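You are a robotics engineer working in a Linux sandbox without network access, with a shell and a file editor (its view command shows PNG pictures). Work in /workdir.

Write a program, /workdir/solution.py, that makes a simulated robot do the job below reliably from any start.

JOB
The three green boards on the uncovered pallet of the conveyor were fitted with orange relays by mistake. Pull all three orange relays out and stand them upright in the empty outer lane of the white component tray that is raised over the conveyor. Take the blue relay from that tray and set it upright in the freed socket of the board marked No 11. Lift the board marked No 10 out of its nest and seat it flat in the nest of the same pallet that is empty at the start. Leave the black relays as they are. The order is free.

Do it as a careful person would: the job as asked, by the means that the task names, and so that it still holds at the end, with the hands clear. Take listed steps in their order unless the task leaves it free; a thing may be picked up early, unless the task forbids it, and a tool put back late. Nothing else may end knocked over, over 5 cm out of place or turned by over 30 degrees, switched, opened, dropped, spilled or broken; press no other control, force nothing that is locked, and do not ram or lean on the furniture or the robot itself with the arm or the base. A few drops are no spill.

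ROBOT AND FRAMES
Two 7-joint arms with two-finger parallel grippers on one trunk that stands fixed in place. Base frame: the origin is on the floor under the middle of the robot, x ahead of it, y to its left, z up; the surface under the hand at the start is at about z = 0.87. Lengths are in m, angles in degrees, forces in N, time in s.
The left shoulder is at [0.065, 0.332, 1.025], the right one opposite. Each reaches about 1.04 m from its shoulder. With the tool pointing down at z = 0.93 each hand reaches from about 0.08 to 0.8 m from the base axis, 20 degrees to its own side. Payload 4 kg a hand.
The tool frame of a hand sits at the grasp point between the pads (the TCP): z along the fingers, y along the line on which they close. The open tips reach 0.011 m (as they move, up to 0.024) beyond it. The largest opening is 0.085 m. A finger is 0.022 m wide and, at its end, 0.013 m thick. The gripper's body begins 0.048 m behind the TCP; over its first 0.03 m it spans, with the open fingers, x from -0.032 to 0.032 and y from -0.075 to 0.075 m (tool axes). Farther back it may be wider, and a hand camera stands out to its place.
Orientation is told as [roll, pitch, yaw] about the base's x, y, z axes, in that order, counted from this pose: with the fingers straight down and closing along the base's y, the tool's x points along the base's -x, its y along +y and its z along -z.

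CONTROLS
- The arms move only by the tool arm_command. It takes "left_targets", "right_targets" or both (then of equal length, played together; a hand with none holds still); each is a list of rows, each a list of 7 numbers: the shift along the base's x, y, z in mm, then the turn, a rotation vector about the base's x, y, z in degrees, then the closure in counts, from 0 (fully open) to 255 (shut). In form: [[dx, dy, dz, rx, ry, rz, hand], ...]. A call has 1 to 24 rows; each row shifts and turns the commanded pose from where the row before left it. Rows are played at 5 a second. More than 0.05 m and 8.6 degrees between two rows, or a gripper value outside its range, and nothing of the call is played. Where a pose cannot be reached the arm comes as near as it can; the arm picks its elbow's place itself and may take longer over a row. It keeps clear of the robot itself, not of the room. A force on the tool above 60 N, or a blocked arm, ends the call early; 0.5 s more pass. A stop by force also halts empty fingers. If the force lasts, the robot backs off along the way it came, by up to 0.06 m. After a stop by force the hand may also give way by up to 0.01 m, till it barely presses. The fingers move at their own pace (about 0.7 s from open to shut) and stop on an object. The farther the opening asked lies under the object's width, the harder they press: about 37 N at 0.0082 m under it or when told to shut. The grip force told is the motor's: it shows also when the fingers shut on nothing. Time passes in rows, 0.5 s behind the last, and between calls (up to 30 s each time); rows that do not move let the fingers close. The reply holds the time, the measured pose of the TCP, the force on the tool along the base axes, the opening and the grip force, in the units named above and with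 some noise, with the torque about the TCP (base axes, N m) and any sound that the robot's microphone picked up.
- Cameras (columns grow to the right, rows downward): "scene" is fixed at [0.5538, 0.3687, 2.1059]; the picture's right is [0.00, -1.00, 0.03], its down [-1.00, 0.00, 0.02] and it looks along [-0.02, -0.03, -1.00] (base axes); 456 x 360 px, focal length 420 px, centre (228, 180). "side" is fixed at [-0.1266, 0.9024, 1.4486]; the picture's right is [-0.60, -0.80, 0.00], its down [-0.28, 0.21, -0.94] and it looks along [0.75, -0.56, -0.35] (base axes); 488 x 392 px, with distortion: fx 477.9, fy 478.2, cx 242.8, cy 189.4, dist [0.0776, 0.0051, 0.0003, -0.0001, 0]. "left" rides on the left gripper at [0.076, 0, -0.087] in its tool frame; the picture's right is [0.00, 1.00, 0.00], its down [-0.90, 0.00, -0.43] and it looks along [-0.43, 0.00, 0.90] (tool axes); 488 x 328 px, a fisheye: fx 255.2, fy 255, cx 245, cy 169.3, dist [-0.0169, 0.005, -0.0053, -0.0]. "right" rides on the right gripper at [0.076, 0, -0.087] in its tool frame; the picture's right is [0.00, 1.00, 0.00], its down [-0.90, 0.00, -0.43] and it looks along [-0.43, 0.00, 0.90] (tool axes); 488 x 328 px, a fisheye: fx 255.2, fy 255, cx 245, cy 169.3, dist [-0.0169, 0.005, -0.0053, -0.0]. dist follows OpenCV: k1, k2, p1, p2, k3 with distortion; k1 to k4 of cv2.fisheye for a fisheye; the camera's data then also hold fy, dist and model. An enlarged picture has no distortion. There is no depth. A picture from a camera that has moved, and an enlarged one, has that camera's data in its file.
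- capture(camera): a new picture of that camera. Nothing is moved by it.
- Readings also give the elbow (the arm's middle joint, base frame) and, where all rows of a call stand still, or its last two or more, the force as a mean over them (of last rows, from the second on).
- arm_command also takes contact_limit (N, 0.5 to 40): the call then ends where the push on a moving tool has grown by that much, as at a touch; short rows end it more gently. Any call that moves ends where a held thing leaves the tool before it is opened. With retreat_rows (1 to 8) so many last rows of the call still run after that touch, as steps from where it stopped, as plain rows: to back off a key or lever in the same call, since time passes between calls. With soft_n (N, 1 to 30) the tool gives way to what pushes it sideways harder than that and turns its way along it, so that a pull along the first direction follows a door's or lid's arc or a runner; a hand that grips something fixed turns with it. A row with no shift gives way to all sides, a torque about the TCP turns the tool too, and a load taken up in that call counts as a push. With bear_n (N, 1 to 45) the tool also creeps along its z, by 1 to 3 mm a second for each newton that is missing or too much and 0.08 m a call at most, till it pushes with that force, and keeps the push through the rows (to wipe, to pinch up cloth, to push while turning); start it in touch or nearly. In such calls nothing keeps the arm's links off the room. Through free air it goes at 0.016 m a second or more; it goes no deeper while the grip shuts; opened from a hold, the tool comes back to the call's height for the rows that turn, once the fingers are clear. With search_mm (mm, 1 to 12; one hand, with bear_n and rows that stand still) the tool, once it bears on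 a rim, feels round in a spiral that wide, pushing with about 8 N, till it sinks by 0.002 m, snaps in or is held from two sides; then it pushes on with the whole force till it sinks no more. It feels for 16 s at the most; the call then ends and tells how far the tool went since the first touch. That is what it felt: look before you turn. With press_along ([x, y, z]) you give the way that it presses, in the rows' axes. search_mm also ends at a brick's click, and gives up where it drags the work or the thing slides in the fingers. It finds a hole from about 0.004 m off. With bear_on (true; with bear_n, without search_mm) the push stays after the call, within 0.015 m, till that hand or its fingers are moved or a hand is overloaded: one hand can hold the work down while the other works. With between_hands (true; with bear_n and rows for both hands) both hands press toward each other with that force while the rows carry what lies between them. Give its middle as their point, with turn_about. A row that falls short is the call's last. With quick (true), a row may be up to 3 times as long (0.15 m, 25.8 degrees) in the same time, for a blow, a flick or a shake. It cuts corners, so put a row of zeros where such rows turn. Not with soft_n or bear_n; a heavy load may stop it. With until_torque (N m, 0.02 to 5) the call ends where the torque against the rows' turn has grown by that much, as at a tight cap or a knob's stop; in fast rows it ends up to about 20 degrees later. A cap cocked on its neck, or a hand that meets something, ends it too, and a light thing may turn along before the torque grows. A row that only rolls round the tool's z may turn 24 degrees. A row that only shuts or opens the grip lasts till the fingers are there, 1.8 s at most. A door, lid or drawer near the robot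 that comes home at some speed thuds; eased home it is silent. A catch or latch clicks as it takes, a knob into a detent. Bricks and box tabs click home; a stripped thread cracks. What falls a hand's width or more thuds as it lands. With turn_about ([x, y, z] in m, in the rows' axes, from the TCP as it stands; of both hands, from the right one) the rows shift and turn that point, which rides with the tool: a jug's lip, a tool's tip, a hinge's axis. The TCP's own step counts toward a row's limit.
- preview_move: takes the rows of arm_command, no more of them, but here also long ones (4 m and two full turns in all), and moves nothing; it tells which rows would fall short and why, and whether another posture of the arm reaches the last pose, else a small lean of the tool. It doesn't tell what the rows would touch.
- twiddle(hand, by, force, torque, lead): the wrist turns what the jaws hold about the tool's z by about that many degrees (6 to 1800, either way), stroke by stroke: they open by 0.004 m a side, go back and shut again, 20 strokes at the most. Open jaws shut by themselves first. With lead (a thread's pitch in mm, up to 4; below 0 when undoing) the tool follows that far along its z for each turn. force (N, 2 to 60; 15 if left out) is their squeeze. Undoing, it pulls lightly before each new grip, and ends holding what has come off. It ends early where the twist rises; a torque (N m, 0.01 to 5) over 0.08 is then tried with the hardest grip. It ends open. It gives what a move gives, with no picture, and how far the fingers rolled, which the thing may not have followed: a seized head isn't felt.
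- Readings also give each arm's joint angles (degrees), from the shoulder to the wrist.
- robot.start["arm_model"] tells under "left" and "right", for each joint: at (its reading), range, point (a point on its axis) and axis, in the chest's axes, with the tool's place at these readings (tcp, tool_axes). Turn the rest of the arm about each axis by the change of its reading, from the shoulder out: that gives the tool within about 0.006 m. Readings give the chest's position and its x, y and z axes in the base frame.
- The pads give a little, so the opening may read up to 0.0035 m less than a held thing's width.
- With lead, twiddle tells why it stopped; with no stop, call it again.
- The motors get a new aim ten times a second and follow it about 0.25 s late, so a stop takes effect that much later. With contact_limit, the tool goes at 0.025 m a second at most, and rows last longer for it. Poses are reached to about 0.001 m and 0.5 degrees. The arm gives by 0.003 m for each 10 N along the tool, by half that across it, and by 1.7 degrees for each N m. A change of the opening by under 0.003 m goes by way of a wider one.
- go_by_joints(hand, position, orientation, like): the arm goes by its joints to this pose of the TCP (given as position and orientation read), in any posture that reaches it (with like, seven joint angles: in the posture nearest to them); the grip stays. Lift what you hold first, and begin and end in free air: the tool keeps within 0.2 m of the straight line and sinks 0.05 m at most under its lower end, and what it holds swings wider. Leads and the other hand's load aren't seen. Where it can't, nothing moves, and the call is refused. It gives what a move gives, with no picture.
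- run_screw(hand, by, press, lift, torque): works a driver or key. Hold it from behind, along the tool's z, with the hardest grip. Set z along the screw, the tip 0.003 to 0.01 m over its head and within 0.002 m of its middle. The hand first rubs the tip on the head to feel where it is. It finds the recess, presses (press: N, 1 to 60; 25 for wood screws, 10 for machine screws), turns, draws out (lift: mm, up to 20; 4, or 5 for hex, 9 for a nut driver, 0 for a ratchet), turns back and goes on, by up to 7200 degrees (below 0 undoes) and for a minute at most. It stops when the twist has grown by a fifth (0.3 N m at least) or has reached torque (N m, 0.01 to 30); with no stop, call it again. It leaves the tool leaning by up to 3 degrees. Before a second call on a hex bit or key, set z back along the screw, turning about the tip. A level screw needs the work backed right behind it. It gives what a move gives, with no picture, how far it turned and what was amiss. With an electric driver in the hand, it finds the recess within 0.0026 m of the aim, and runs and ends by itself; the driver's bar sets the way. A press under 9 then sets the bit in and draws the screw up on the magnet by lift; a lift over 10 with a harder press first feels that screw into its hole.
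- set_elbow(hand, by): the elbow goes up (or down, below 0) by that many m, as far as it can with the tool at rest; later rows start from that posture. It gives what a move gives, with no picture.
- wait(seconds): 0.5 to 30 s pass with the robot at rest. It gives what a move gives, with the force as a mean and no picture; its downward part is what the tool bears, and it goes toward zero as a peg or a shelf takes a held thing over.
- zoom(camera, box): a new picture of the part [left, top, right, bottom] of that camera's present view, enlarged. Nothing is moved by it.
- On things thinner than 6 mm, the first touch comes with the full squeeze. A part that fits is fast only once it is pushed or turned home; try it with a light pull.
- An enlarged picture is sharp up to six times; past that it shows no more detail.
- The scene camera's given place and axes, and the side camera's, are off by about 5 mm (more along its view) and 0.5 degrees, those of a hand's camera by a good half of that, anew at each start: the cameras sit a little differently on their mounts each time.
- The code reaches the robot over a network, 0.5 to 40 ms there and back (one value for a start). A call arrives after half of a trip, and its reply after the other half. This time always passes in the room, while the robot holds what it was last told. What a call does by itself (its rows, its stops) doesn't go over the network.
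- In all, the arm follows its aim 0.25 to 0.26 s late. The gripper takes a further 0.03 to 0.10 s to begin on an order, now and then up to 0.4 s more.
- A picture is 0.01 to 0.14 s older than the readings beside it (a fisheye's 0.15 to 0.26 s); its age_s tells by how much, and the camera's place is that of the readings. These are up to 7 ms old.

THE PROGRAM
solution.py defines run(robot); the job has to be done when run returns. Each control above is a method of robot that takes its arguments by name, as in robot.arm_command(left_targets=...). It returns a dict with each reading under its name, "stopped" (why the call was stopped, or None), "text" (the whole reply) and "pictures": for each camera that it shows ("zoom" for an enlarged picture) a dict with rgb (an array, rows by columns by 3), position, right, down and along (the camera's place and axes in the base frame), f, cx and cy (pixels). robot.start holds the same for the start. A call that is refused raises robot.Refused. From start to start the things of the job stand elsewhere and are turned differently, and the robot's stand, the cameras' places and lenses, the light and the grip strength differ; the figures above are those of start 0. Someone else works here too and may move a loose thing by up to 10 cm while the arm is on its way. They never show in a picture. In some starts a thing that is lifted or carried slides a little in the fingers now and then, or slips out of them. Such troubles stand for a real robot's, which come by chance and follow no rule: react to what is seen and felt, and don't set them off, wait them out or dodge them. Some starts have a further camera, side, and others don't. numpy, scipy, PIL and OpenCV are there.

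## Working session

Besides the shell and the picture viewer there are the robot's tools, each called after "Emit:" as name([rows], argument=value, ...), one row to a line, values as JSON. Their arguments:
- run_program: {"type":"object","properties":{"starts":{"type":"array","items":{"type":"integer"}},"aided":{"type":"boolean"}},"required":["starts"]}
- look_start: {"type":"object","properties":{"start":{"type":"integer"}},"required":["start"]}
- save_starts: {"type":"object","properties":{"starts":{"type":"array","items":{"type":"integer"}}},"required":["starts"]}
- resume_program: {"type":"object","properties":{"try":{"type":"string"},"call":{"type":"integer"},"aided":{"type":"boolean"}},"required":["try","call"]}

Start 0 reads:
time: 0.0
left_position: [0.3013, 0.3472, 1.2509]
left_orientation: [0.0, 0.0, 0.0]
left_ft_force: [0.3, 0.1, 0.9]
left_moment: [-0.01, -0.01, 0.0]
left_gripper_width: 0.0851
left_grasp_force: 0.0
left_joint angles: [64.7, -14.4, 46.9, 75.9, 11.4, 113.6, 165.9]
left_elbow: [0.0243, 0.425, 1.4326]
right_position: [0.374, -0.3356, 1.1291]
right_orientation: [0.0, 0.0, 0.0]
right_ft_force: [0.4, -0.1, -0.8]
right_moment: [0.0, -0.01, 0.03]
right_gripper_width: 0.0854
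right_grasp_force: 0.0
right_joint angles: [104.3, -27.7, 70.1, 92.9, 26.1, 96.5, 146.7]
right_elbow: [0.1173, -0.5139, 1.3994]
chest position: [-0.0, -0.0001, 1.0247]
chest axes: [[1.0, 0.0, 0.0], [0.0, 1.0, 0.0], [0.0, 0.0, 1.0]]
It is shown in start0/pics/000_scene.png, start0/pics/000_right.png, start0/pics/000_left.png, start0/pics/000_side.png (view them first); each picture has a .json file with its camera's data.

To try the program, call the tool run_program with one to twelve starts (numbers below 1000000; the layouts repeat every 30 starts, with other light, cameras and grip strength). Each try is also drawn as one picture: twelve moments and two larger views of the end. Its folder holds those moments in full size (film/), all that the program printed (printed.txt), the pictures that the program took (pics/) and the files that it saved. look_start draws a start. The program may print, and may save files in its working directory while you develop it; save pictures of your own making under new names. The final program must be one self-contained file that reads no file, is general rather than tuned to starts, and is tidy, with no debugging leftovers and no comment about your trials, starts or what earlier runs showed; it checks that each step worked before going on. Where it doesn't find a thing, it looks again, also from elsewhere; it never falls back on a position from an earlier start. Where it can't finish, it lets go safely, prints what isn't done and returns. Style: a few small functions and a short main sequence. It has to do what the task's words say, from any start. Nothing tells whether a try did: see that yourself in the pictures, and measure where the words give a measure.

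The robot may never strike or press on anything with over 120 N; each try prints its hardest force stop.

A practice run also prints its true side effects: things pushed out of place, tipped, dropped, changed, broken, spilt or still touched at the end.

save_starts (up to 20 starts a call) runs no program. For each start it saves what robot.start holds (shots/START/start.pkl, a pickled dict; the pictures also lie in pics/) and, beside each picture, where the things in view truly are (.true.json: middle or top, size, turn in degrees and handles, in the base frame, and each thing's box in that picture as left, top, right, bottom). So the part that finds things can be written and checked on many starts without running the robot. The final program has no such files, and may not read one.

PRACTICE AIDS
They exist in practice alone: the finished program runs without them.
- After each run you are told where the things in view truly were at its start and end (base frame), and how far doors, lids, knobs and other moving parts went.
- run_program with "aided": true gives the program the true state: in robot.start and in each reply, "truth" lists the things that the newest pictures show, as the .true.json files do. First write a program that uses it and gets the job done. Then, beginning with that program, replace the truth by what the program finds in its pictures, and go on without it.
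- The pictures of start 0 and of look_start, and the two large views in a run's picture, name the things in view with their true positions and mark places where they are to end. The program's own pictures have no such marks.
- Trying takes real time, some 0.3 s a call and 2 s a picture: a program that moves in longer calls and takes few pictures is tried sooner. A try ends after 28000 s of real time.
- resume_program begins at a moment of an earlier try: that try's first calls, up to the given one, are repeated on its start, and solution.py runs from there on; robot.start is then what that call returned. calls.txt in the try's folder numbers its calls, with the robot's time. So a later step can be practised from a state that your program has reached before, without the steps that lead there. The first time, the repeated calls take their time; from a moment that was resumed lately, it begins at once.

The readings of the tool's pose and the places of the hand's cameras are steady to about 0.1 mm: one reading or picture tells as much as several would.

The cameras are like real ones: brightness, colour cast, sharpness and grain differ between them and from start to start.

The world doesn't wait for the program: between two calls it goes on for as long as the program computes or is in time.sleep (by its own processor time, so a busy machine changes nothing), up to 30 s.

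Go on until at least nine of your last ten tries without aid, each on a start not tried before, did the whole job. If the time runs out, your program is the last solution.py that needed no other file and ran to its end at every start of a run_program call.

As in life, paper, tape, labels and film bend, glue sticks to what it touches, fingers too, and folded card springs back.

```bash
cd /workdir; ls -laR . | head -50; cat start0/pics/*.json; python3 -c "import cv2, numpy, scipy; print(cv2.__version__, numpy.__version__, scipy.__version__)"; nproc; free -g
```

```text
.:
total 16
drwxr-xr-x  4 agent agent 4096 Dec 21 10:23 .
drwxr-xr-x 22 root  root  4096 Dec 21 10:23 ..
drwxr-xr-x  2 agent agent 4096 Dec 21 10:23 pics
drwxr-xr-x  3 agent agent 4096 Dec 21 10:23 start0

./pics:
total 8
drwxr-xr-x 2 agent agent 4096 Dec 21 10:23 .
drwxr-xr-x 4 agent agent 4096 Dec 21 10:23 ..

./start0:
total 12
drwxr-xr-x 3 agent agent 4096 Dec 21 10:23 .
drwxr-xr-x 4 agent agent 4096 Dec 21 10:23 ..
drwxr-xr-x 2 agent agent 4096 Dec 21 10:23 pics

./start0/pics:
total 1056
drwxr-xr-x 2 agent agent   4096 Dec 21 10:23 .
drwxr-xr-x 3 agent agent   4096 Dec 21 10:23 ..
-rw-r--r-- 1 agent agent    268 Jan  1  1970 000_left.json
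-rw-r--r-- 1 agent agent 267589 Jan  1  1970 000_left.png
-rw-r--r-- 1 agent agent    269 Jan  1  1970 000_right.json
-rw-r--r-- 1 agent agent 212453 Jan  1  1970 000_right.png
-rw-r--r-- 1 agent agent    196 Jan  1  1970 000_scene.json
-rw-r--r-- 1 agent agent 249281 Jan  1  1970 000_scene.png
-rw-r--r-- 1 agent agent    277 Jan  1  1970 000_side.json
-rw-r--r-- 1 agent agent 323450 Jan  1  1970 000_side.png
{"position": [0.2254, 0.3465, 1.3387], "right": [0.0005, 1.0, -0.0019], "down": [0.9027, 0.0004, 0.4303], "along": [0.4303, -0.002, -0.9027], "f": 255.2, "cx": 245.0, "cy": 169.3, "fy": 255.0, "dist": [-0.0169, 0.005, -0.0053, -0.0], "model": "fisheye", "age_s": 0.19}{"position": [0.2969, -0.336, 1.2163], "right": [0.0007, 1.0, -0.002], "down": [0.9024, 0.0002, 0.4309], "along": [0.4309, -0.0022, -0.9024], "f": 255.2, "cx": 245.0, "cy": 169.3, "fy": 255.0, "dist": [-0.0169, 0.005, -0.0053, -0.0], "model": "fisheye", "age_s": 0.211}{"position": [0.5538, 0.3687, 2.1059], "right": [0.0, -0.9995, 0.0324], "down": [-0.9998, 0.0006, 0.0182], "along": [-0.0183, -0.0324, -0.9993], "f": 419.6, "cx": 228.0, "cy": 180.0, "age_s": 0.1}{"position": [-0.1266, 0.9024, 1.4486], "right": [-0.5967, -0.8025, 0.0], "down": [-0.2808, 0.2088, -0.9368], "along": [0.7517, -0.559, -0.3499], "f": 477.9, "cx": 242.8, "cy": 189.4, "fy": 478.2, "dist": [0.0776, 0.0051, 0.0003, -0.0001, 0], "model": "radial", "age_s": 0.085}4.12.0 2.3.5 1.16.1
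2
               total        used        free      shared  buff/cache   available
Mem:               3           0           3           0           0           3
Swap:              0           0           0
```

View /workdir/start0/pics/000_scene.png

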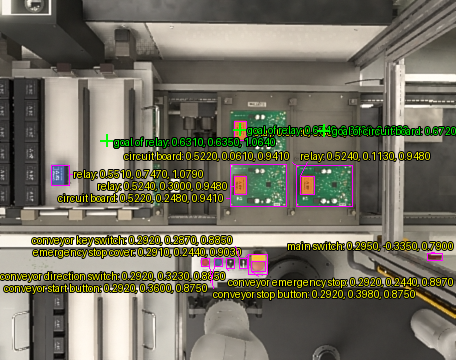

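View /workdir/start0/pics/000_side.png

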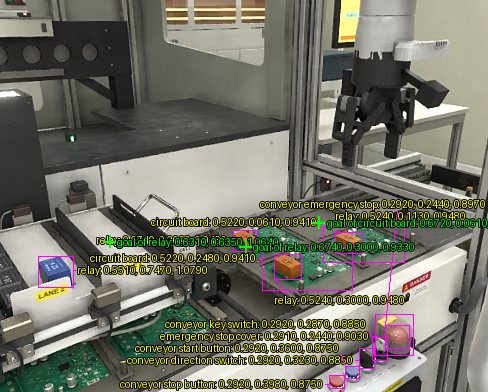

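View /workdir/start0/pics/000_left.png

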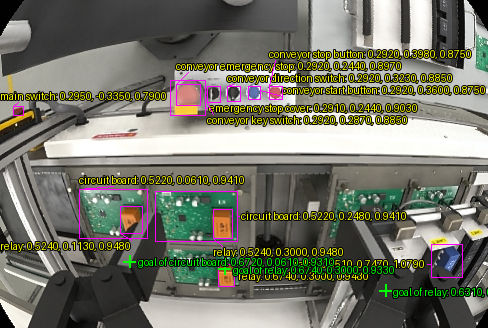

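View /workdir/start0/pics/000_right.png

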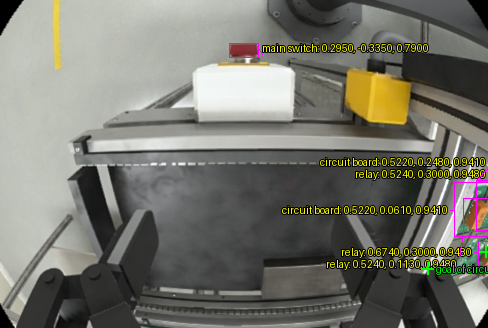

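Emit:
save_starts(starts=[0,1,2,3,4,5,6,7,8,9,10,11,12,13,14,15,16,17,18,19])

```text
shots/0: start.pkl, pics/000_scene.true.json, pics/000_right.true.json, pics/000_left.true.json, pics/000_side.true.json
shots/1: start.pkl, pics/000_scene.true.json, pics/000_right.true.json, pics/000_left.true.json, pics/000_side.true.json
shots/2: start.pkl, pics/000_scene.true.json, pics/000_right.true.json, pics/000_left.true.json, pics/000_side.true.json
shots/3: start.pkl, pics/000_scene.true.json, pics/000_right.true.json, pics/000_left.true.json, pics/000_side.true.json
shots/4: start.pkl, pics/000_scene.true.json, pics/000_right.true.json, pics/000_left.true.json, pics/000_side.true.json
shots/5: start.pkl, pics/000_scene.true.json, pics/000_right.true.json, pics/000_left.true.json, pics/000_side.true.json
shots/6: start.pkl, pics/000_scene.true.json, pics/000_right.true.json, pics/000_left.true.json, pics/000_side.true.json
shots/7: start.pkl, pics/000_scene.true.json, pics/000_right.true.json, pics/000_left.true.json, pics/000_side.true.json
shots/8: start.pkl, pics/000_scene.true.json, pics/000_right.true.json, pics/000_left.true.json, pics/000_side.true.json
shots/9: start.pkl, pics/000_scene.true.json, pics/000_right.true.json, pics/000_left.true.json, pics/000_side.true.json
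shots/10: start.pkl, pics/000_scene.true.json, pics/000_right.true.json, pics/000_left.true.json, pics/000_side.true.json
shots/11: start.pkl, pics/000_scene.true.json, pics/000_right.true.json, pics/000_left.true.json, pics/000_side.true.json
shots/12: start.pkl, pics/000_scene.true.json, pics/000_right.true.json, pics/000_left.true.json, pics/000_side.true.json
shots/13: start.pkl, pics/000_scene.true.json, pics/000_right.true.json, pics/000_left.true.json, pics/000_side.true.json
shots/14: start.pkl, pics/000_scene.true.json, pics/000_right.true.json, pics/000_left.true.json, pics/000_side.true.json
shots/15: start.pkl, pics/000_scene.true.json, pics/000_right.true.json, pics/000_left.true.json, pics/000_side.true.json
shots/16: start.pkl, pics/000_scene.true.json, pics/000_right.true.json, pics/000_left.true.json, pics/000_side.true.json
shots/17: start.pkl, pics/000_scene.true.json, pics/000_right.true.json, pics/000_left.true.json, pics/000_side.true.json
shots/18: start.pkl, pics/000_scene.true.json, pics/000_right.true.json, pics/000_left.true.json, pics/000_side.true.json
shots/19: start.pkl, pics/000_scene.true.json, pics/000_right.true.json, pics/000_left.true.json, pics/000_side.true.json
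```

Emit:
save_starts(starts=[20,21,22,23,24,25,26,27,28,29])

```text
shots/20: start.pkl, pics/000_scene.true.json, pics/000_right.true.json, pics/000_left.true.json, pics/000_side.true.json
shots/21: start.pkl, pics/000_scene.true.json, pics/000_right.true.json, pics/000_left.true.json, pics/000_side.true.json
shots/22: start.pkl, pics/000_scene.true.json, pics/000_right.true.json, pics/000_left.true.json, pics/000_side.true.json
shots/23: start.pkl, pics/000_scene.true.json, pics/000_right.true.json, pics/000_left.true.json, pics/000_side.true.json
shots/24: start.pkl, pics/000_scene.true.json, pics/000_right.true.json, pics/000_left.true.json, pics/000_side.true.json
shots/25: start.pkl, pics/000_scene.true.json, pics/000_right.true.json, pics/000_left.true.json, pics/000_side.true.json
shots/26: start.pkl, pics/000_scene.true.json, pics/000_right.true.json, pics/000_left.true.json, pics/000_side.true.json
shots/27: start.pkl, pics/000_scene.true.json, pics/000_right.true.json, pics/000_left.true.json, pics/000_side.true.json
shots/28: start.pkl, pics/000_scene.true.json, pics/000_right.true.json, pics/000_left.true.json, pics/000_side.true.json
shots/29: start.pkl, pics/000_scene.true.json, pics/000_right.true.json, pics/000_left.true.json, pics/000_side.true.json
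```

```bash
cd /workdir; ls shots/0 shots/0/pics; cat shots/0/pics/000_scene.true.json; echo; python3 -c "
import pickle
s=pickle.load(open('shots/0/start.pkl','rb'))
for k,v in s.items():
    if k=='pictures':
        for c,p in v.items(): print(c,{a:(b if a!='rgb' else b.shape) for a,b in p.items()})
    else: print(k,repr(v))
"
```

```text
shots/0:
pics
start.pkl

shots/0/pics:
000_left.json
000_left.png
000_left.true.json
000_right.json
000_right.png
000_right.true.json
000_scene.json
000_scene.png
000_scene.true.json
000_side.json
000_side.png
000_side.true.json
{"time_s": 0.0, "things": [{"name": "relay", "centre": [0.524, 0.3, 0.948], "size": [0.032, 0.05, 0.03], "yaw": -90.0, "tilt": 0, "foot_top_z": [0.933, 0.963], "box": [234, 176, 246, 194]}, {"name": "third lane of the cell component tray", "top": [0.631, 0.635, 1.064], "size": [0.076, 0.3], "yaw": -90.0}, {"name": "relay", "centre": [0.674, 0.3, 0.948], "size": [0.032, 0.05, 0.03], "yaw": -90.0, "tilt": 0, "foot_top_z": [0.933, 0.963], "box": [234, 121, 246, 140]}, {"name": "relay", "centre": [0.524, 0.113, 0.948], "size": [0.032, 0.05, 0.03], "yaw": -90.0, "tilt": 0, "foot_top_z": [0.933, 0.963], "box": [300, 176, 314, 194]}, {"name": "relay", "centre": [0.551, 0.747, 1.079], "size": [0.032, 0.05, 0.03], "yaw": -90.0, "tilt": 0, "foot_top_z": [1.064, 1.094], "box": [51, 165, 69, 185]}, {"name": "relay socket of board No 11", "top": [0.674, 0.3, 0.933], "size": [0.034, 0.052], "yaw": -90.0}, {"name": "circuit board", "centre": [0.522, 0.061, 0.941], "size": [0.158, 0.118, 0.02], "yaw": -90.0, "tilt": 0, "foot_top_z": [0.931, 0.951], "box": [296, 165, 352, 206]}, {"name": "back right nest of pallet 3", "top": [0.672, 0.061, 0.931], "size": [0.161, 0.121], "yaw": -90.0}, {"name": "main switch", "centre": [0.295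, -0.335, 0.79], "handles": [[0.286, -0.335, 0.79]], "moves": "turns", "axis": [1.0, 0.0, 0.0], "pivot": [0.312, -0.335, 0.79], "now": 90.0, "shut_open": [0.0, 90.0], "box": [427, 253, 442, 260]}, {"name": "emergency stop cover", "centre": [0.291, 0.244, 0.903], "handles": [[0.272, 0.244, 0.906]], "moves": "turns", "axis": [0.0, 1.0, 0.0], "pivot": [0.321, 0.244, 0.916], "now": -0.0, "shut_open": [0.0, 135.0], "box": [248, 254, 267, 274]}, {"name": "conveyor direction switch", "centre": [0.292, 0.323, 0.885], "handles": [[0.292, 0.323, 0.892]], "moves": "turns", "axis": [0.0, 0.0, -1.0], "pivot": [0.292, 0.323, 0.866], "now": 0.0, "shut_open": [-45.0, 45.0], "box": [226, 258, 234, 268]}, {"name": "conveyor emergency stop", "centre": [0.292, 0.244, 0.897], "handles": [[0.292, 0.244, 0.9]], "moves": "slides", "axis": [0.0, 0.0, -1.0], "now": 0.0, "shut_open": [0.0, 0.007], "box": [251, 261, 265, 271]}, {"name": "conveyor key switch", "centre": [0.292, 0.287, 0.885], "handles": [[0.292, 0.287, 0.892]], "moves": "turns", "axis": [0.0, 0.0, -1.0], "pivot": [0.292, 0.287, 0.866], "now": 0.0, "shut_open": [0.0, 90.0], "box": [239, 258, 247, 268]}, {"name": "conveyor start button", "centre": [0.292, 0.36, 0.875], "handles": [[0.292, 0.36, 0.879]], "moves": "slides", "axis": [0.0, 0.0, -1.0], "now": -0.0, "shut_open": [0.0, 0.004], "box": [214, 258, 222, 266]}, {"name": "conveyor stop button", "centre": [0.292, 0.398, 0.875], "handles": [[0.292, 0.398, 0.879]], "moves": "slides", "axis": [0.0, 0.0, -1.0], "now": -0.0, "shut_open": [0.0, 0.004], "box": [201, 258, 209, 266]}, {"name": "circuit board", "centre": [0.522, 0.248, 0.941], "size": [0.158, 0.118, 0.02], "yaw": -90.0, "tilt": 0, "foot_top_z": [0.931, 0.951], "box": [230, 164, 286, 206]}]}
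stopped None
text 'time: 0.0\nleft_position: [0.3013, 0.3472, 1.2509]\nleft_orientation: [0.0, 0.0, 0.0]\nleft_ft_force: [0.3, 0.1, 0.9]\nleft_moment: [-0.01, -0.01, 0.0]\nleft_gripper_width: 0.0851\nleft_grasp_force: 0.0\nleft_joint angles: [64.7, -14.4, 46.9, 75.9, 11.4, 113.6, 165.9]\nleft_elbow: [0.0243, 0.425, 1.4326]\nright_position: [0.374, -0.3356, 1.1291]\nright_orientation: [0.0, 0.0, 0.0]\nright_ft_force: [0.4, -0.1, -0.8]\nright_moment: [0.0, -0.01, 0.03]\nright_gripper_width: 0.0854\nright_grasp_force: 0.0\nright_joint angles: [104.3, -27.7, 70.1, 92.9, 26.1, 96.5, 146.7]\nright_elbow: [0.1173, -0.5139, 1.3994]\nchest position: [-0.0, -0.0001, 1.0247]\nchest axes: [[1.0, 0.0, 0.0], [0.0, 1.0, 0.0], [0.0, 0.0, 1.0]]'
time 0.0
left_position [0.3013, 0.3472, 1.2509]
left_orientation [0.0, 0.0, 0.0]
left_ft_force [0.3, 0.1, 0.9]
left_moment [-0.01, -0.01, 0.0]
left_gripper_width 0.0851
left_grasp_force 0.0
left_joint angles [64.7, -14.4, 46.9, 75.9, 11.4, 113.6, 165.9]
left_elbow [0.0243, 0.425, 1.4326]
right_position [0.374, -0.3356, 1.1291]
right_orientation [0.0, 0.0, 0.0]
right_ft_force [0.4, -0.1, -0.8]
right_moment [0.0, -0.01, 0.03]
right_gripper_width 0.0854
right_grasp_force 0.0
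right_joint angles [104.3, -27.7, 70.1, 92.9, 26.1, 96.5, 146.7]
right_elbow [0.1173, -0.5139, 1.3994]
chest position [-0.0, -0.0001, 1.0247]
chest axes [[1.0, 0.0, 0.0], [0.0, 1.0, 0.0], [0.0, 0.0, 1.0]]
scene {'position': array([0.5538, 0.3687, 2.1059]), 'right': array([ 0.    , -0.9995,  0.0324]), 'down': array([-9.998e-01,  6.000e-04,  1.820e-02]), 'along': array([-0.0183, -0.0324, -0.9993]), 'f': 419.6, 'cx': 228.0, 'cy': 180.0, 'age_s': 0.1, 'rgb': (360, 456, 3)}
right {'position': array([ 0.2969, -0.336 ,  1.2163]), 'right': array([ 7.e-04,  1.e+00, -2.e-03]), 'down': array([9.024e-01, 2.000e-04, 4.309e-01]), 'along': array([ 0.4309, -0.0022, -0.9024]), 'f': 255.2, 'cx': 245.0, 'cy': 169.3, 'fy': 255.0, 'dist': array([-0.0169,  0.005 , -0.0053, -0.    ]), 'model': 'fisheye', 'age_s': 0.211, 'rgb': (328, 488, 3)}
left {'position': array([0.2254, 0.3465, 1.3387]), 'right': array([ 5.0e-04,  1.0e+00, -1.9e-03]), 'down': array([9.027e-01, 4.000e-04, 4.303e-01]), 'along': array([ 0.4303, -0.002 , -0.9027]), 'f': 255.2, 'cx': 245.0, 'cy': 169.3, 'fy': 255.0, 'dist': array([-0.0169,  0.005 , -0.0053, -0.    ]), 'model': 'fisheye', 'age_s': 0.19, 'rgb': (328, 488, 3)}
side {'position': array([-0.1266,  0.9024,  1.4486]), 'right': array([-0.5967, -0.8025,  0.    ]), 'down': array([-0.2808,  0.2088, -0.9368]), 'along': array([ 0.7517, -0.559 , -0.3499]), 'f': 477.9, 'cx': 242.8, 'cy': 189.4, 'fy': 478.2, 'dist': array([ 0.0776,  0.0051,  0.0003, -0.0001,  0.    ]), 'model': 'radial', 'age_s': 0.085, 'rgb': (392, 488, 3)}
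arm_model {'left': {'at': [64.71, -14.38, 46.92, 75.92, 11.43, 113.6, 165.93], 'range': [[-175.0, 175.0], [-126.0, 126.0], [-175.0, 175.0], [2.0, 145.0], [-175.0, 175.0], [-117.0, 117.0], [-175.0, 175.0]], 'point': [[0.06, 0.33, -0.1284], [0.0649, 0.3323, 0.0], [0.0483, 0.3823, 0.2038], [0.024, 0.4236, 0.4087], [0.2072, 0.3712, 0.4933], [0.3013, 0.3474, 0.5357], [0.3013, 0.3473, 0.3683]], 'axis': [[0.0, 0.0, -1.0], [0.9041, 0.4272, 0.0], [-0.1061, 0.2246, 0.9687], [0.3152, 0.9315, -0.1814], [0.8889, -0.2228, 0.4003], [0.2431, 0.97, 0.0002], [0.0, 0.0002, -1.0]], 'slides': [False, False, False, False, False, False, False], 'tcp': [0.3013, 0.3473, 0.2262], 'tool_axes': [[-1.0, 0.0, 0.0], [0.0, 1.0, 0.0002], [0.0, 0.0002, -1.0]]}, 'right': {'at': [104.27, -27.67, 70.13, 92.86, 26.1, 96.47, 146.67], 'range': [[-175.0, 175.0], [-126.0, 126.0], [-175.0, 175.0], [2.0, 145.0], [-175.0, 175.0], [-117.0, 117.0], [-175.0, 175.0]], 'point': [[0.06, -0.33, -0.1284], [0.0652, -0.3287, 0.0], [0.0955, -0.4218, 0.1863], [0.1162, -0.5119, 0.3754], [0.2858, -0.3936, 0.4019], [0.3737, -0.3357, 0.4139], [0.3738, -0.3355, 0.2464]], 'axis': [[0.0, 0.0, 1.0], [-0.9691, -0.2465, 0.0], [-0.1145, 0.4501, -0.8856], [-0.5348, 0.7234, 0.4368], [-0.8304, -0.5454, -0.1135], [-0.5489, 0.8359, -0.0004], [-0.0009, -0.0001, 1.0]], 'slides': [False, False, False, False, False, False, False], 'tcp': [0.3739, -0.3355, 0.1044], 'tool_axes': [[-1.0, 0.0007, -0.0009], [0.0007, 1.0, 0.0001], [0.0009, 0.0001, -1.0]]}}
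```

```bash
cd /workdir; python3 -c "
import json,pickle
for s in range(30):
    st=pickle.load(open(f'shots/{s}/start.pkl','rb'))
    print('---',s,st['left_position'],st['right_position'],st['chest position'],list(st['pictures']), st['pictures']['scene']['position'], st['pictures']['scene']['f'])
    seen=set()
    for c in st['pictures']:
        t=json.load(open(f'shots/{s}/pics/000_{c}.true.json'))
        for th in t['things']:
            n=th['name']
            if 'conveyor' in n or 'switch' in n or 'emerg' in n: continue
            k=(n,tuple(th.get('centre',th.get('top'))))
            if k in seen: continue
            seen.add(k)
            print('   ',n,th.get('centre',th.get('top')),th.get('yaw'))
" | head -330
```

```text
--- 0 [0.3013, 0.3472, 1.2509] [0.374, -0.3356, 1.1291] [-0.0, -0.0001, 1.0247] ['scene', 'right', 'left', 'side'] [0.5538 0.3687 2.1059] 419.6
    relay [0.524, 0.3, 0.948] -90.0
    third lane of the cell component tray [0.631, 0.635, 1.064] -90.0
    relay [0.674, 0.3, 0.948] -90.0
    relay [0.524, 0.113, 0.948] -90.0
    relay [0.551, 0.747, 1.079] -90.0
    relay socket of board No 11 [0.674, 0.3, 0.933] -90.0
    circuit board [0.522, 0.061, 0.941] -90.0
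    back right nest of pallet 3 [0.672, 0.061, 0.931] -90.0
    circuit board [0.522, 0.248, 0.941] -90.0
--- 1 [0.2815, 0.3635, 1.2509] [0.3739, -0.3355, 1.1291] [0.0001, -0.0001, 1.0247] ['scene', 'right', 'left', 'side'] [0.703  0.3871 2.066 ] 454.8
    relay [0.524, 0.3, 0.948] -90.0
    third lane of the cell component tray [0.631, 0.602, 1.064] -90.0
    relay [0.674, 0.3, 0.948] -90.0
    relay [0.524, 0.113, 0.948] -90.0
    relay [0.551, 0.714, 1.079] -90.0
    relay socket of board No 11 [0.674, 0.3, 0.933] -90.0
    circuit board [0.522, 0.061, 0.941] -90.0
    back right nest of pallet 3 [0.672, 0.061, 0.931] -90.0
    circuit board [0.522, 0.248, 0.941] -90.0
--- 2 [0.3042, 0.45, 1.2777] [0.3735, -0.3352, 1.1291] [-0.0002, -0.0001, 1.0247] ['scene', 'right', 'left', 'side'] [0.6156 0.1071 2.0857] 435.4
    relay [0.474, 0.3, 0.948] -90.0
    third lane of the cell component tray [0.581, 0.601, 1.064] -90.0
    relay [0.624, 0.3, 0.948] -90.0
    relay [0.474, 0.113, 0.948] -90.0
    relay [0.501, 0.713, 1.079] -90.0
    relay socket of board No 11 [0.624, 0.3, 0.933] -90.0
    circuit board [0.472, 0.061, 0.941] -90.0
    back right nest of pallet 3 [0.622, 0.061, 0.931] -90.0
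    relay [0.451, 0.776, 1.079] -91.0
    circuit board [0.472, 0.602, 0.941] -90.0
    cell component tray [0.581, 0.693, 1.071] -90.0
    relay [0.502, 0.776, 1.079] -90.0
--- 3 [0.3107, 0.3388, 1.2513] [0.3735, -0.3354, 1.1291] [-0.0, 0.0001, 1.0249] ['scene', 'right', 'left', 'side'] [0.5737 0.4813 2.1107] 323.1
    relay [0.524, 0.35, 0.948] -90.0
    third lane of the cell component tray [0.631, 0.679, 1.064] -90.0
    relay [0.674, 0.35, 0.948] -90.0
    relay [0.524, 0.163, 0.948] -90.0
    relay [0.551, 0.791, 1.079] -90.0
    relay socket of board No 11 [0.674, 0.35, 0.933] -90.0
    circuit board [0.522, 0.111, 0.941] -90.0
    back right nest of pallet 3 [0.672, 0.111, 0.931] -90.0
    circuit board [0.522, 0.298, 0.941] -90.0
--- 4 [0.261, 0.2704, 1.2718] [0.3734, -0.3355, 1.1293] [-0.0001, 0.0001, 1.025] ['scene', 'right', 'left', 'side'] [0.4786 0.0255 2.0852] 379.1
    relay [0.524, 0.3, 0.948] -90.0
    third lane of the cell component tray [0.631, 0.601, 1.064] -90.0
    relay [0.674, 0.3, 0.948] -90.0
    relay [0.524, 0.113, 0.948] -90.0
    relay [0.551, 0.713, 1.079] -90.0
    relay socket of board No 11 [0.674, 0.3, 0.933] -90.0
    circuit board [0.522, 0.061, 0.941] -90.0
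    back right nest of pallet 3 [0.672, 0.061, 0.931] -90.0
    circuit board [0.522, 0.248, 0.941] -90.0
--- 5 [0.2526, 0.3841, 1.2509] [0.3739, -0.3356, 1.1294] [0.0001, -0.0001, 1.0249] ['scene', 'right', 'left', 'side'] [0.5068 0.0838 2.0956] 360.7
    relay [0.524, 0.3, 0.948] -90.0
    third lane of the cell component tray [0.634, 0.617, 1.064] -90.0
    relay [0.674, 0.3, 0.948] -90.0
    relay [0.524, 0.113, 0.948] -90.0
    relay [0.555, 0.73, 1.079] -90.0
    relay socket of board No 11 [0.674, 0.3, 0.933] -90.0
    circuit board [0.522, 0.061, 0.941] -90.0
    back right nest of pallet 3 [0.672, 0.061, 0.931] -90.0
    circuit board [0.522, 0.248, 0.941] -90.0
--- 6 [0.2237, 0.3028, 1.2508] [0.3735, -0.3354, 1.1293] [-0.0001, 0.0001, 1.0246] ['scene', 'right', 'left', 'side'] [0.747  0.4841 2.0551] 403.6
    relay [0.524, 0.35, 0.948] -90.0
    third lane of the cell component tray [0.631, 0.658, 1.064] -90.0
    relay [0.674, 0.35, 0.948] -90.0
    relay [0.524, 0.163, 0.948] -90.0
    relay [0.551, 0.77, 1.079] -90.0
    relay socket of board No 11 [0.674, 0.35, 0.933] -90.0
    circuit board [0.522, 0.111, 0.941] -90.0
    back right nest of pallet 3 [0.672, 0.111, 0.931] -90.0
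    circuit board [0.522, 0.298, 0.941] -90.0
--- 7 [0.2876, 0.3587, 1.2509] [0.3735, -0.3353, 1.1292] [-0.0, -0.0001, 1.0248] ['scene', 'right', 'left', 'side'] [0.5409 0.0758 2.104 ] 371.7
    relay [0.524, 0.3, 0.948] -90.0
    third lane of the cell component tray [0.631, 0.629, 1.064] -90.0
    relay [0.674, 0.3, 0.948] -90.0
    relay [0.524, 0.113, 0.948] -90.0
    relay [0.551, 0.741, 1.079] -90.0
    relay socket of board No 11 [0.674, 0.3, 0.933] -90.0
    circuit board [0.522, 0.061, 0.941] -90.0
    back right nest of pallet 3 [0.672, 0.061, 0.931] -90.0
    circuit board [0.522, 0.248, 0.941] -90.0
--- 8 [0.2222, 0.3037, 1.251] [0.3735, -0.3352, 1.1294] [0.0001, -0.0, 1.0247] ['scene', 'right', 'left', 'side'] [0.7054 0.1497 2.0707] 455.2
    relay [0.524, 0.3, 0.948] -90.0
    third lane of the cell component tray [0.631, 0.605, 1.064] -90.0
    relay [0.674, 0.3, 0.948] -90.0
    relay [0.524, 0.113, 0.948] -90.0
    relay [0.551, 0.717, 1.079] -90.0
    relay socket of board No 11 [0.674, 0.3, 0.933] -90.0
    circuit board [0.522, 0.061, 0.941] -90.0
    back right nest of pallet 3 [0.672, 0.061, 0.931] -90.0
    circuit board [0.522, 0.248, 0.941] -90.0
--- 9 [0.3122, 0.3376, 1.2514] [0.3735, -0.3353, 1.1292] [0.0, 0.0002, 1.0247] ['scene', 'right', 'left', 'side'] [0.59   0.4757 2.0813] 325.2
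    relay [0.524, 0.3, 0.948] -90.0
    third lane of the cell component tray [0.631, 0.632, 1.064] -90.0
    relay [0.674, 0.3, 0.948] -90.0
    relay [0.524, 0.113, 0.948] -90.0
    relay [0.551, 0.744, 1.079] -90.0
    relay socket of board No 11 [0.674, 0.3, 0.933] -90.0
    circuit board [0.522, 0.061, 0.941] -90.0
    back right nest of pallet 3 [0.672, 0.061, 0.931] -90.0
    circuit board [0.522, 0.248, 0.941] -90.0
--- 10 [0.3106, 0.3388, 1.2509] [0.3737, -0.3356, 1.1293] [-0.0001, -0.0001, 1.0247] ['scene', 'right', 'left', 'side'] [0.5073 0.3487 2.1361] 425.9
    relay [0.524, 0.35, 0.948] -90.0
    third lane of the cell component tray [0.631, 0.684, 1.064] -90.0
    relay [0.674, 0.35, 0.948] -90.0
    relay [0.524, 0.163, 0.948] -90.0
    relay [0.551, 0.796, 1.079] -90.0
    relay socket of board No 11 [0.674, 0.35, 0.933] -90.0
    circuit board [0.522, 0.111, 0.941] -90.0
    back right nest of pallet 3 [0.672, 0.111, 0.931] -90.0
    circuit board [0.522, 0.298, 0.941] -90.0
--- 11 [0.2894, 0.3574, 1.2509] [0.3738, -0.3355, 1.1292] [0.0, -0.0, 1.0247] ['scene', 'right', 'left', 'side'] [0.5102 0.4562 2.0823] 338.0
    relay [0.524, 0.3, 0.948] -90.0
    third lane of the cell component tray [0.631, 0.628, 1.064] -90.0
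    relay [0.674, 0.3, 0.948] -90.0
    relay [0.524, 0.113, 0.948] -90.0
    relay [0.551, 0.74, 1.079] -90.0
    relay socket of board No 11 [0.674, 0.3, 0.933] -90.0
    circuit board [0.522, 0.061, 0.941] -90.0
    back right nest of pallet 3 [0.672, 0.061, 0.931] -90.0
    circuit board [0.522, 0.248, 0.941] -90.0
--- 12 [0.2668, 0.3745, 1.2511] [0.3736, -0.3353, 1.1291] [-0.0, 0.0, 1.0248] ['scene', 'right', 'left', 'side'] [0.5925 0.4261 2.1027] 341.9
    relay [0.524, 0.35, 0.948] -90.0
    third lane of the cell component tray [0.631, 0.659, 1.064] -90.0
    relay [0.674, 0.35, 0.948] -90.0
    relay [0.524, 0.163, 0.948] -90.0
    relay [0.551, 0.771, 1.079] -90.0
    relay socket of board No 11 [0.674, 0.35, 0.933] -90.0
    circuit board [0.522, 0.111, 0.941] -90.0
    back right nest of pallet 3 [0.672, 0.111, 0.931] -90.0
    circuit board [0.522, 0.298, 0.941] -90.0
--- 13 [0.2926, 0.3546, 1.2507] [0.3737, -0.3354, 1.1293] [0.0001, 0.0001, 1.0246] ['scene', 'right', 'left', 'side'] [0.5937 0.3874 2.1257] 427.0
    relay [0.524, 0.35, 0.948] -90.0
    third lane of the cell component tray [0.631, 0.68, 1.064] -90.0
    relay [0.674, 0.35, 0.948] -90.0
    relay [0.524, 0.163, 0.948] -90.0
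    relay [0.551, 0.792, 1.079] -90.0
    relay socket of board No 11 [0.674, 0.35, 0.933] -90.0
    circuit board [0.522, 0.111, 0.941] -90.0
    back right nest of pallet 3 [0.672, 0.111, 0.931] -90.0
    circuit board [0.522, 0.298, 0.941] -90.0
--- 14 [0.2631, 0.3771, 1.2511] [0.3737, -0.3351, 1.1295] [-0.0001, 0.0002, 1.0249] ['scene', 'right', 'left', 'side'] [0.527  0.0885 2.1124] 378.1
    relay [0.524, 0.35, 0.948] -90.0
    third lane of the cell component tray [0.631, 0.653, 1.064] -90.0
    relay [0.674, 0.35, 0.948] -90.0
    relay [0.524, 0.163, 0.948] -90.0
    relay [0.551, 0.765, 1.079] -90.0
    relay socket of board No 11 [0.674, 0.35, 0.933] -90.0
    circuit board [0.522, 0.111, 0.941] -90.0
    back right nest of pallet 3 [0.672, 0.111, 0.931] -90.0
    circuit board [0.522, 0.298, 0.941] -90.0
--- 15 [0.3119, 0.3379, 1.2511] [0.3739, -0.3356, 1.1291] [0.0, -0.0, 1.0249] ['scene', 'right', 'left', 'side'] [0.4209 0.5126 2.0528] 347.8
    relay [0.474, 0.3, 0.948] -90.0
    third lane of the cell component tray [0.581, 0.627, 1.064] -90.0
    relay [0.624, 0.3, 0.948] -90.0
    relay [0.474, 0.113, 0.948] -90.0
    relay [0.501, 0.739, 1.079] -90.0
    relay socket of board No 11 [0.624, 0.3, 0.933] -90.0
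    circuit board [0.472, 0.061, 0.941] -90.0
    back right nest of pallet 3 [0.622, 0.061, 0.931] -90.0
    circuit board [0.472, 0.248, 0.941] -90.0
--- 16 [0.223, 0.3029, 1.2509] [0.3735, -0.3353, 1.1293] [-0.0, 0.0, 1.0249] ['scene', 'right', 'left', 'side'] [0.6747 0.4355 2.0785] 442.1
    relay [0.524, 0.35, 0.948] -90.0
    third lane of the cell component tray [0.631, 0.652, 1.064] -90.0
    relay [0.674, 0.35, 0.948] -90.0
    relay [0.524, 0.163, 0.948] -90.0
    relay [0.551, 0.764, 1.079] -90.0
    relay socket of board No 11 [0.674, 0.35, 0.933] -90.0
    circuit board [0.522, 0.111, 0.941] -90.0
    back right nest of pallet 3 [0.672, 0.111, 0.931] -90.0
    circuit board [0.522, 0.298, 0.941] -90.0
--- 17 [0.3112, 0.3385, 1.2511] [0.374, -0.3355, 1.1292] [-0.0001, 0.0, 1.0248] ['scene', 'right', 'left', 'side'] [0.7046 0.5642 2.0405] 369.7
    relay [0.524, 0.3, 0.948] -90.0
    third lane of the cell component tray [0.631, 0.632, 1.064] -90.0
    relay [0.674, 0.3, 0.948] -90.0
    relay [0.524, 0.113, 0.948] -90.0
    relay [0.551, 0.744, 1.079] -90.0
    relay socket of board No 11 [0.674, 0.3, 0.933] -90.0
    circuit board [0.522, 0.061, 0.941] -90.0
    back right nest of pallet 3 [0.672, 0.061, 0.931] -90.0
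    circuit board [0.522, 0.248, 0.941] -90.0
--- 18 [0.2892, 0.3574, 1.2509] [0.3738, -0.3354, 1.1293] [0.0001, 0.0002, 1.0247] ['scene', 'right', 'left', 'side'] [0.5192 0.6603 2.0505] 327.6
    relay [0.524, 0.35, 0.948] -90.0
    third lane of the cell component tray [0.631, 0.684, 1.064] -90.0
    relay [0.674, 0.35, 0.948] -90.0
    relay [0.524, 0.163, 0.948] -90.0
    relay [0.551, 0.796, 1.079] -90.0
    relay socket of board No 11 [0.674, 0.35, 0.933] -90.0
    circuit board [0.522, 0.111, 0.941] -90.0
    back right nest of pallet 3 [0.672, 0.111, 0.931] -90.0
    circuit board [0.522, 0.298, 0.941] -90.0
--- 19 [0.3069, 0.3423, 1.251] [0.374, -0.3357, 1.129] [-0.0001, -0.0001, 1.0249] ['scene', 'right', 'left', 'side'] [0.5606 0.1314 2.1116] 384.0
    relay [0.524, 0.3, 0.948] -90.0
    third lane of the cell component tray [0.631, 0.628, 1.064] -90.0
    relay [0.674, 0.3, 0.948] -90.0
    relay [0.524, 0.113, 0.948] -90.0
    relay [0.551, 0.74, 1.079] -90.0
    relay socket of board No 11 [0.674, 0.3, 0.933] -90.0
    circuit board [0.522, 0.061, 0.941] -90.0
    back right nest of pallet 3 [0.672, 0.061, 0.931] -90.0
    circuit board [0.522, 0.248, 0.941] -90.0
--- 20 [0.2653, 0.3755, 1.2736] [0.3734, -0.3353, 1.1292] [-0.0001, 0.0, 1.0247] ['scene', 'right', 'left', 'side'] [0.5103 0.3784 2.1191] 432.6
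    relay [0.524, 0.35, 0.948] -90.0
    third lane of the cell component tray [0.631, 0.659, 1.064] -90.0
    relay [0.674, 0.35, 0.948] -90.0
    relay [0.524, 0.163, 0.948] -90.0
    relay [0.551, 0.771, 1.079] -90.0
    relay socket of board No 11 [0.674, 0.35, 0.933] -90.0
    circuit board [0.522, 0.111, 0.941] -90.0
    back right nest of pallet 3 [0.672, 0.111, 0.931] -90.0
    circuit board [0.522, 0.298, 0.941] -90.0
--- 21 [0.2541, 0.3834, 1.2509] [0.3739, -0.3355, 1.129] [-0.0, 0.0, 1.0249] ['scene', 'right', 'left', 'side'] [0.4838 0.4236 2.1155] 340.2
    relay [0.524, 0.35, 0.948] -90.0
    third lane of the cell component tray [0.631, 0.68, 1.064] -90.0
    relay [0.674, 0.35, 0.948] -90.0
    relay [0.524, 0.163, 0.948] -90.0
    relay [0.551, 0.792, 1.079] -90.0
    relay socket of board No 11 [0.674, 0.35, 0.933] -90.0
    circuit board [0.522, 0.111, 0.941] -90.0
    back right nest of pallet 3 [0.672, 0.111, 0.931] -90.0
    circuit board [0.522, 0.298, 0.941] -90.0
--- 22 [0.223, 0.3028, 1.251] [0.3739, -0.3353, 1.1292] [0.0001, 0.0001, 1.0247] ['scene', 'right', 'left', 'side'] [0.6548 0.5243 2.059 ] 365.5
    relay [0.524, 0.35, 0.948] -90.0
    third lane of the cell component tray [0.631, 0.653, 1.064] -90.0
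    relay [0.674, 0.35, 0.948] -90.0
    relay [0.524, 0.163, 0.948] -90.0
    relay [0.551, 0.765, 1.079] -90.0
    relay socket of board No 11 [0.674, 0.35, 0.933] -90.0
    circuit board [0.522, 0.111, 0.941] -90.0
    back right nest of pallet 3 [0.672, 0.111, 0.931] -90.0
    circuit board [0.522, 0.298, 0.941] -90.0
--- 23 [0.223, 0.3028, 1.2508] [0.3735, -0.3354, 1.1292] [0.0, -0.0001, 1.0249] ['scene', 'right', 'left', 'side'] [0.4966 0.109  2.0933] 360.9
    relay [0.474, 0.3, 0.948] -90.0
    third lane of the cell component tray [0.581, 0.627, 1.064] -90.0
    relay [0.624, 0.3, 0.948] -90.0
    relay [0.474, 0.113, 0.948] -90.0
    relay [0.501, 0.739, 1.079] -90.0
    relay socket of board No 11 [0.624, 0.3, 0.933] -90.0
    circuit board [0.472, 0.061, 0.941] -90.0
    back right nest of pallet 3 [0.622, 0.061, 0.931] -90.0
    circuit board [0.472, 0.248, 0.941] -90.0
--- 24 [0.2664, 0.3747, 1.2508] [0.3736, -0.3354, 1.1293] [0.0001, 0.0, 1.0248] ['scene', 'right', 'left', 'side'] [0.5074 0.3063 2.1176] 429.3
    relay [0.524, 0.35, 0.948] -90.0
    third lane of the cell component tray [0.631, 0.652, 1.064] -90.0
    relay [0.674, 0.35, 0.948] -90.0
    relay [0.524, 0.163, 0.948] -90.0
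    relay [0.551, 0.764, 1.079] -90.0
    relay socket of board No 11 [0.674, 0.35, 0.933] -90.0
    circuit board [0.522, 0.111, 0.941] -90.0
    back right nest of pallet 3 [0.672, 0.111, 0.931] -90.0
    circuit board [0.522, 0.298, 0.941] -90.0
--- 25 [0.2778, 0.3663, 1.2512] [0.3739, -0.3354, 1.129] [-0.0, -0.0, 1.0247] ['scene', 'right', 'left', 'side'] [0.757  0.5324 2.0668] 405.4
    relay [0.524, 0.35, 0.948] -90.0
    third lane of the cell component tray [0.631, 0.68, 1.064] -90.0
    relay [0.674, 0.35, 0.948] -90.0
    relay [0.524, 0.163, 0.948] -90.0
    relay [0.551, 0.792, 1.079] -90.0
    relay socket of board No 11 [0.674, 0.35, 0.933] -90.0
    circuit board [0.522, 0.111, 0.941] -90.0
    back right nest of pallet 3 [0.672, 0.111, 0.931] -90.0
    circuit board [0.522, 0.298, 0.941] -90.0
--- 26 [0.2949, 0.3526, 1.2512] [0.374, -0.3354, 1.1292] [0.0001, 0.0001, 1.0247] ['scene', 'right', 'left', 'side'] [0.494  0.1519 2.121 ] 378.3
    relay [0.524, 0.35, 0.948] -90.0
    third lane of the cell component tray [0.631, 0.653, 1.064] -90.0
    relay [0.674, 0.35, 0.948] -90.0
    relay [0.524, 0.163, 0.948] -90.0
    relay [0.551, 0.765, 1.079] -90.0
    relay socket of board No 11 [0.674, 0.35, 0.933] -90.0
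    circuit board [0.522, 0.111, 0.941] -90.0
    back right nest of pallet 3 [0.672, 0.111, 0.931] -90.0
    circuit board [0.522, 0.298, 0.941] -90.0
--- 27 [0.291, 0.356, 1.2512] [0.3735, -0.3352, 1.1292] [-0.0, -0.0, 1.0247] ['scene', 'right', 'left', 'side'] [0.5395 0.0966 2.0948] 387.5
    relay [0.474, 0.3, 0.948] -90.0
    third lane of the cell component tray [0.581, 0.627, 1.064] -90.0
    relay [0.624, 0.3, 0.948] -90.0
    relay [0.474, 0.113, 0.948] -90.0
    relay [0.501, 0.739, 1.079] -90.0
    relay socket of board No 11 [0.624, 0.3, 0.933] -90.0
    circuit board [0.472, 0.061, 0.941] -90.0
    back right nest of pallet 3 [0.622, 0.061, 0.931] -90.0
    circuit board [0.472, 0.248, 0.941] -90.0
--- 28 [0.3094, 0.3401, 1.2512] [0.3737, -0.3354, 1.1294] [0.0, -0.0001, 1.0248] ['scene', 'right', 'left', 'side'] [0.6179 0.1492 2.1219] 419.5
    relay [0.524, 0.35, 0.948] -90.0
    third lane of the cell component tray [0.631, 0.652, 1.064] -90.0
    relay [0.674, 0.35, 0.948] -90.0
    relay [0.524, 0.163, 0.948] -90.0
    relay [0.551, 0.764, 1.079] -90.0
    relay socket of board No 11 [0.674, 0.35, 0.933] -90.0
    circuit board [0.522, 0.111, 0.941] -90.0
    back right nest of pallet 3 [0.672, 0.111, 0.931] -90.0
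    circuit board [0.522, 0.298, 0.941] -90.0
--- 29 [0.3189, 0.3315, 1.2508] [0.3736, -0.3355, 1.1294] [0.0, 0.0002, 1.0248] ['scene', 'right', 'left', 'side'] [0.6317 0.2951 2.1212] 453.3
    relay [0.524, 0.35, 0.948] -90.0
    third lane of the cell component tray [0.631, 0.652, 1.064] -90.0
    relay [0.674, 0.35, 0.948] -90.0
    relay [0.524, 0.163, 0.948] -90.0
    relay [0.551, 0.764, 1.079] -90.0
    relay socket of board No 11 [0.674, 0.35, 0.933] -90.0
    circuit board [0.522, 0.111, 0.941] -90.0
    back right nest of pallet 3 [0.672, 0.111, 0.931] -90.0
    circuit board [0.522, 0.298, 0.941] -90.0
```

```bash
cd /workdir; mkdir -p v; python3 -c "
import cv2,numpy as np
ims=[cv2.imread(f'shots/{s}/pics/000_scene.png') for s in range(30)]
print(set(i.shape for i in ims))
for k in range(3):
    sub=[cv2.resize(i,(456,360)) for i in ims[k*12:k*12+12]]
    while len(sub)<12: sub.append(np.zeros_like(sub[0]))
    cv2.imwrite(f'v/scenes{k}.png',np.vstack([np.hstack(sub[r*4:r*4+4]) for r in range(3)]))
cv2.imwrite('v/a.png',cv2.resize(ims[0],None,fx=3,fy=3,interpolation=cv2.INTER_CUBIC))
cv2.imwrite('v/b.png',cv2.resize(cv2.imread('shots/0/pics/000_side.png'),None,fx=3,fy=3,interpolation=cv2.INTER_CUBIC))
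"
```

```text
{(360, 456, 3)}
```

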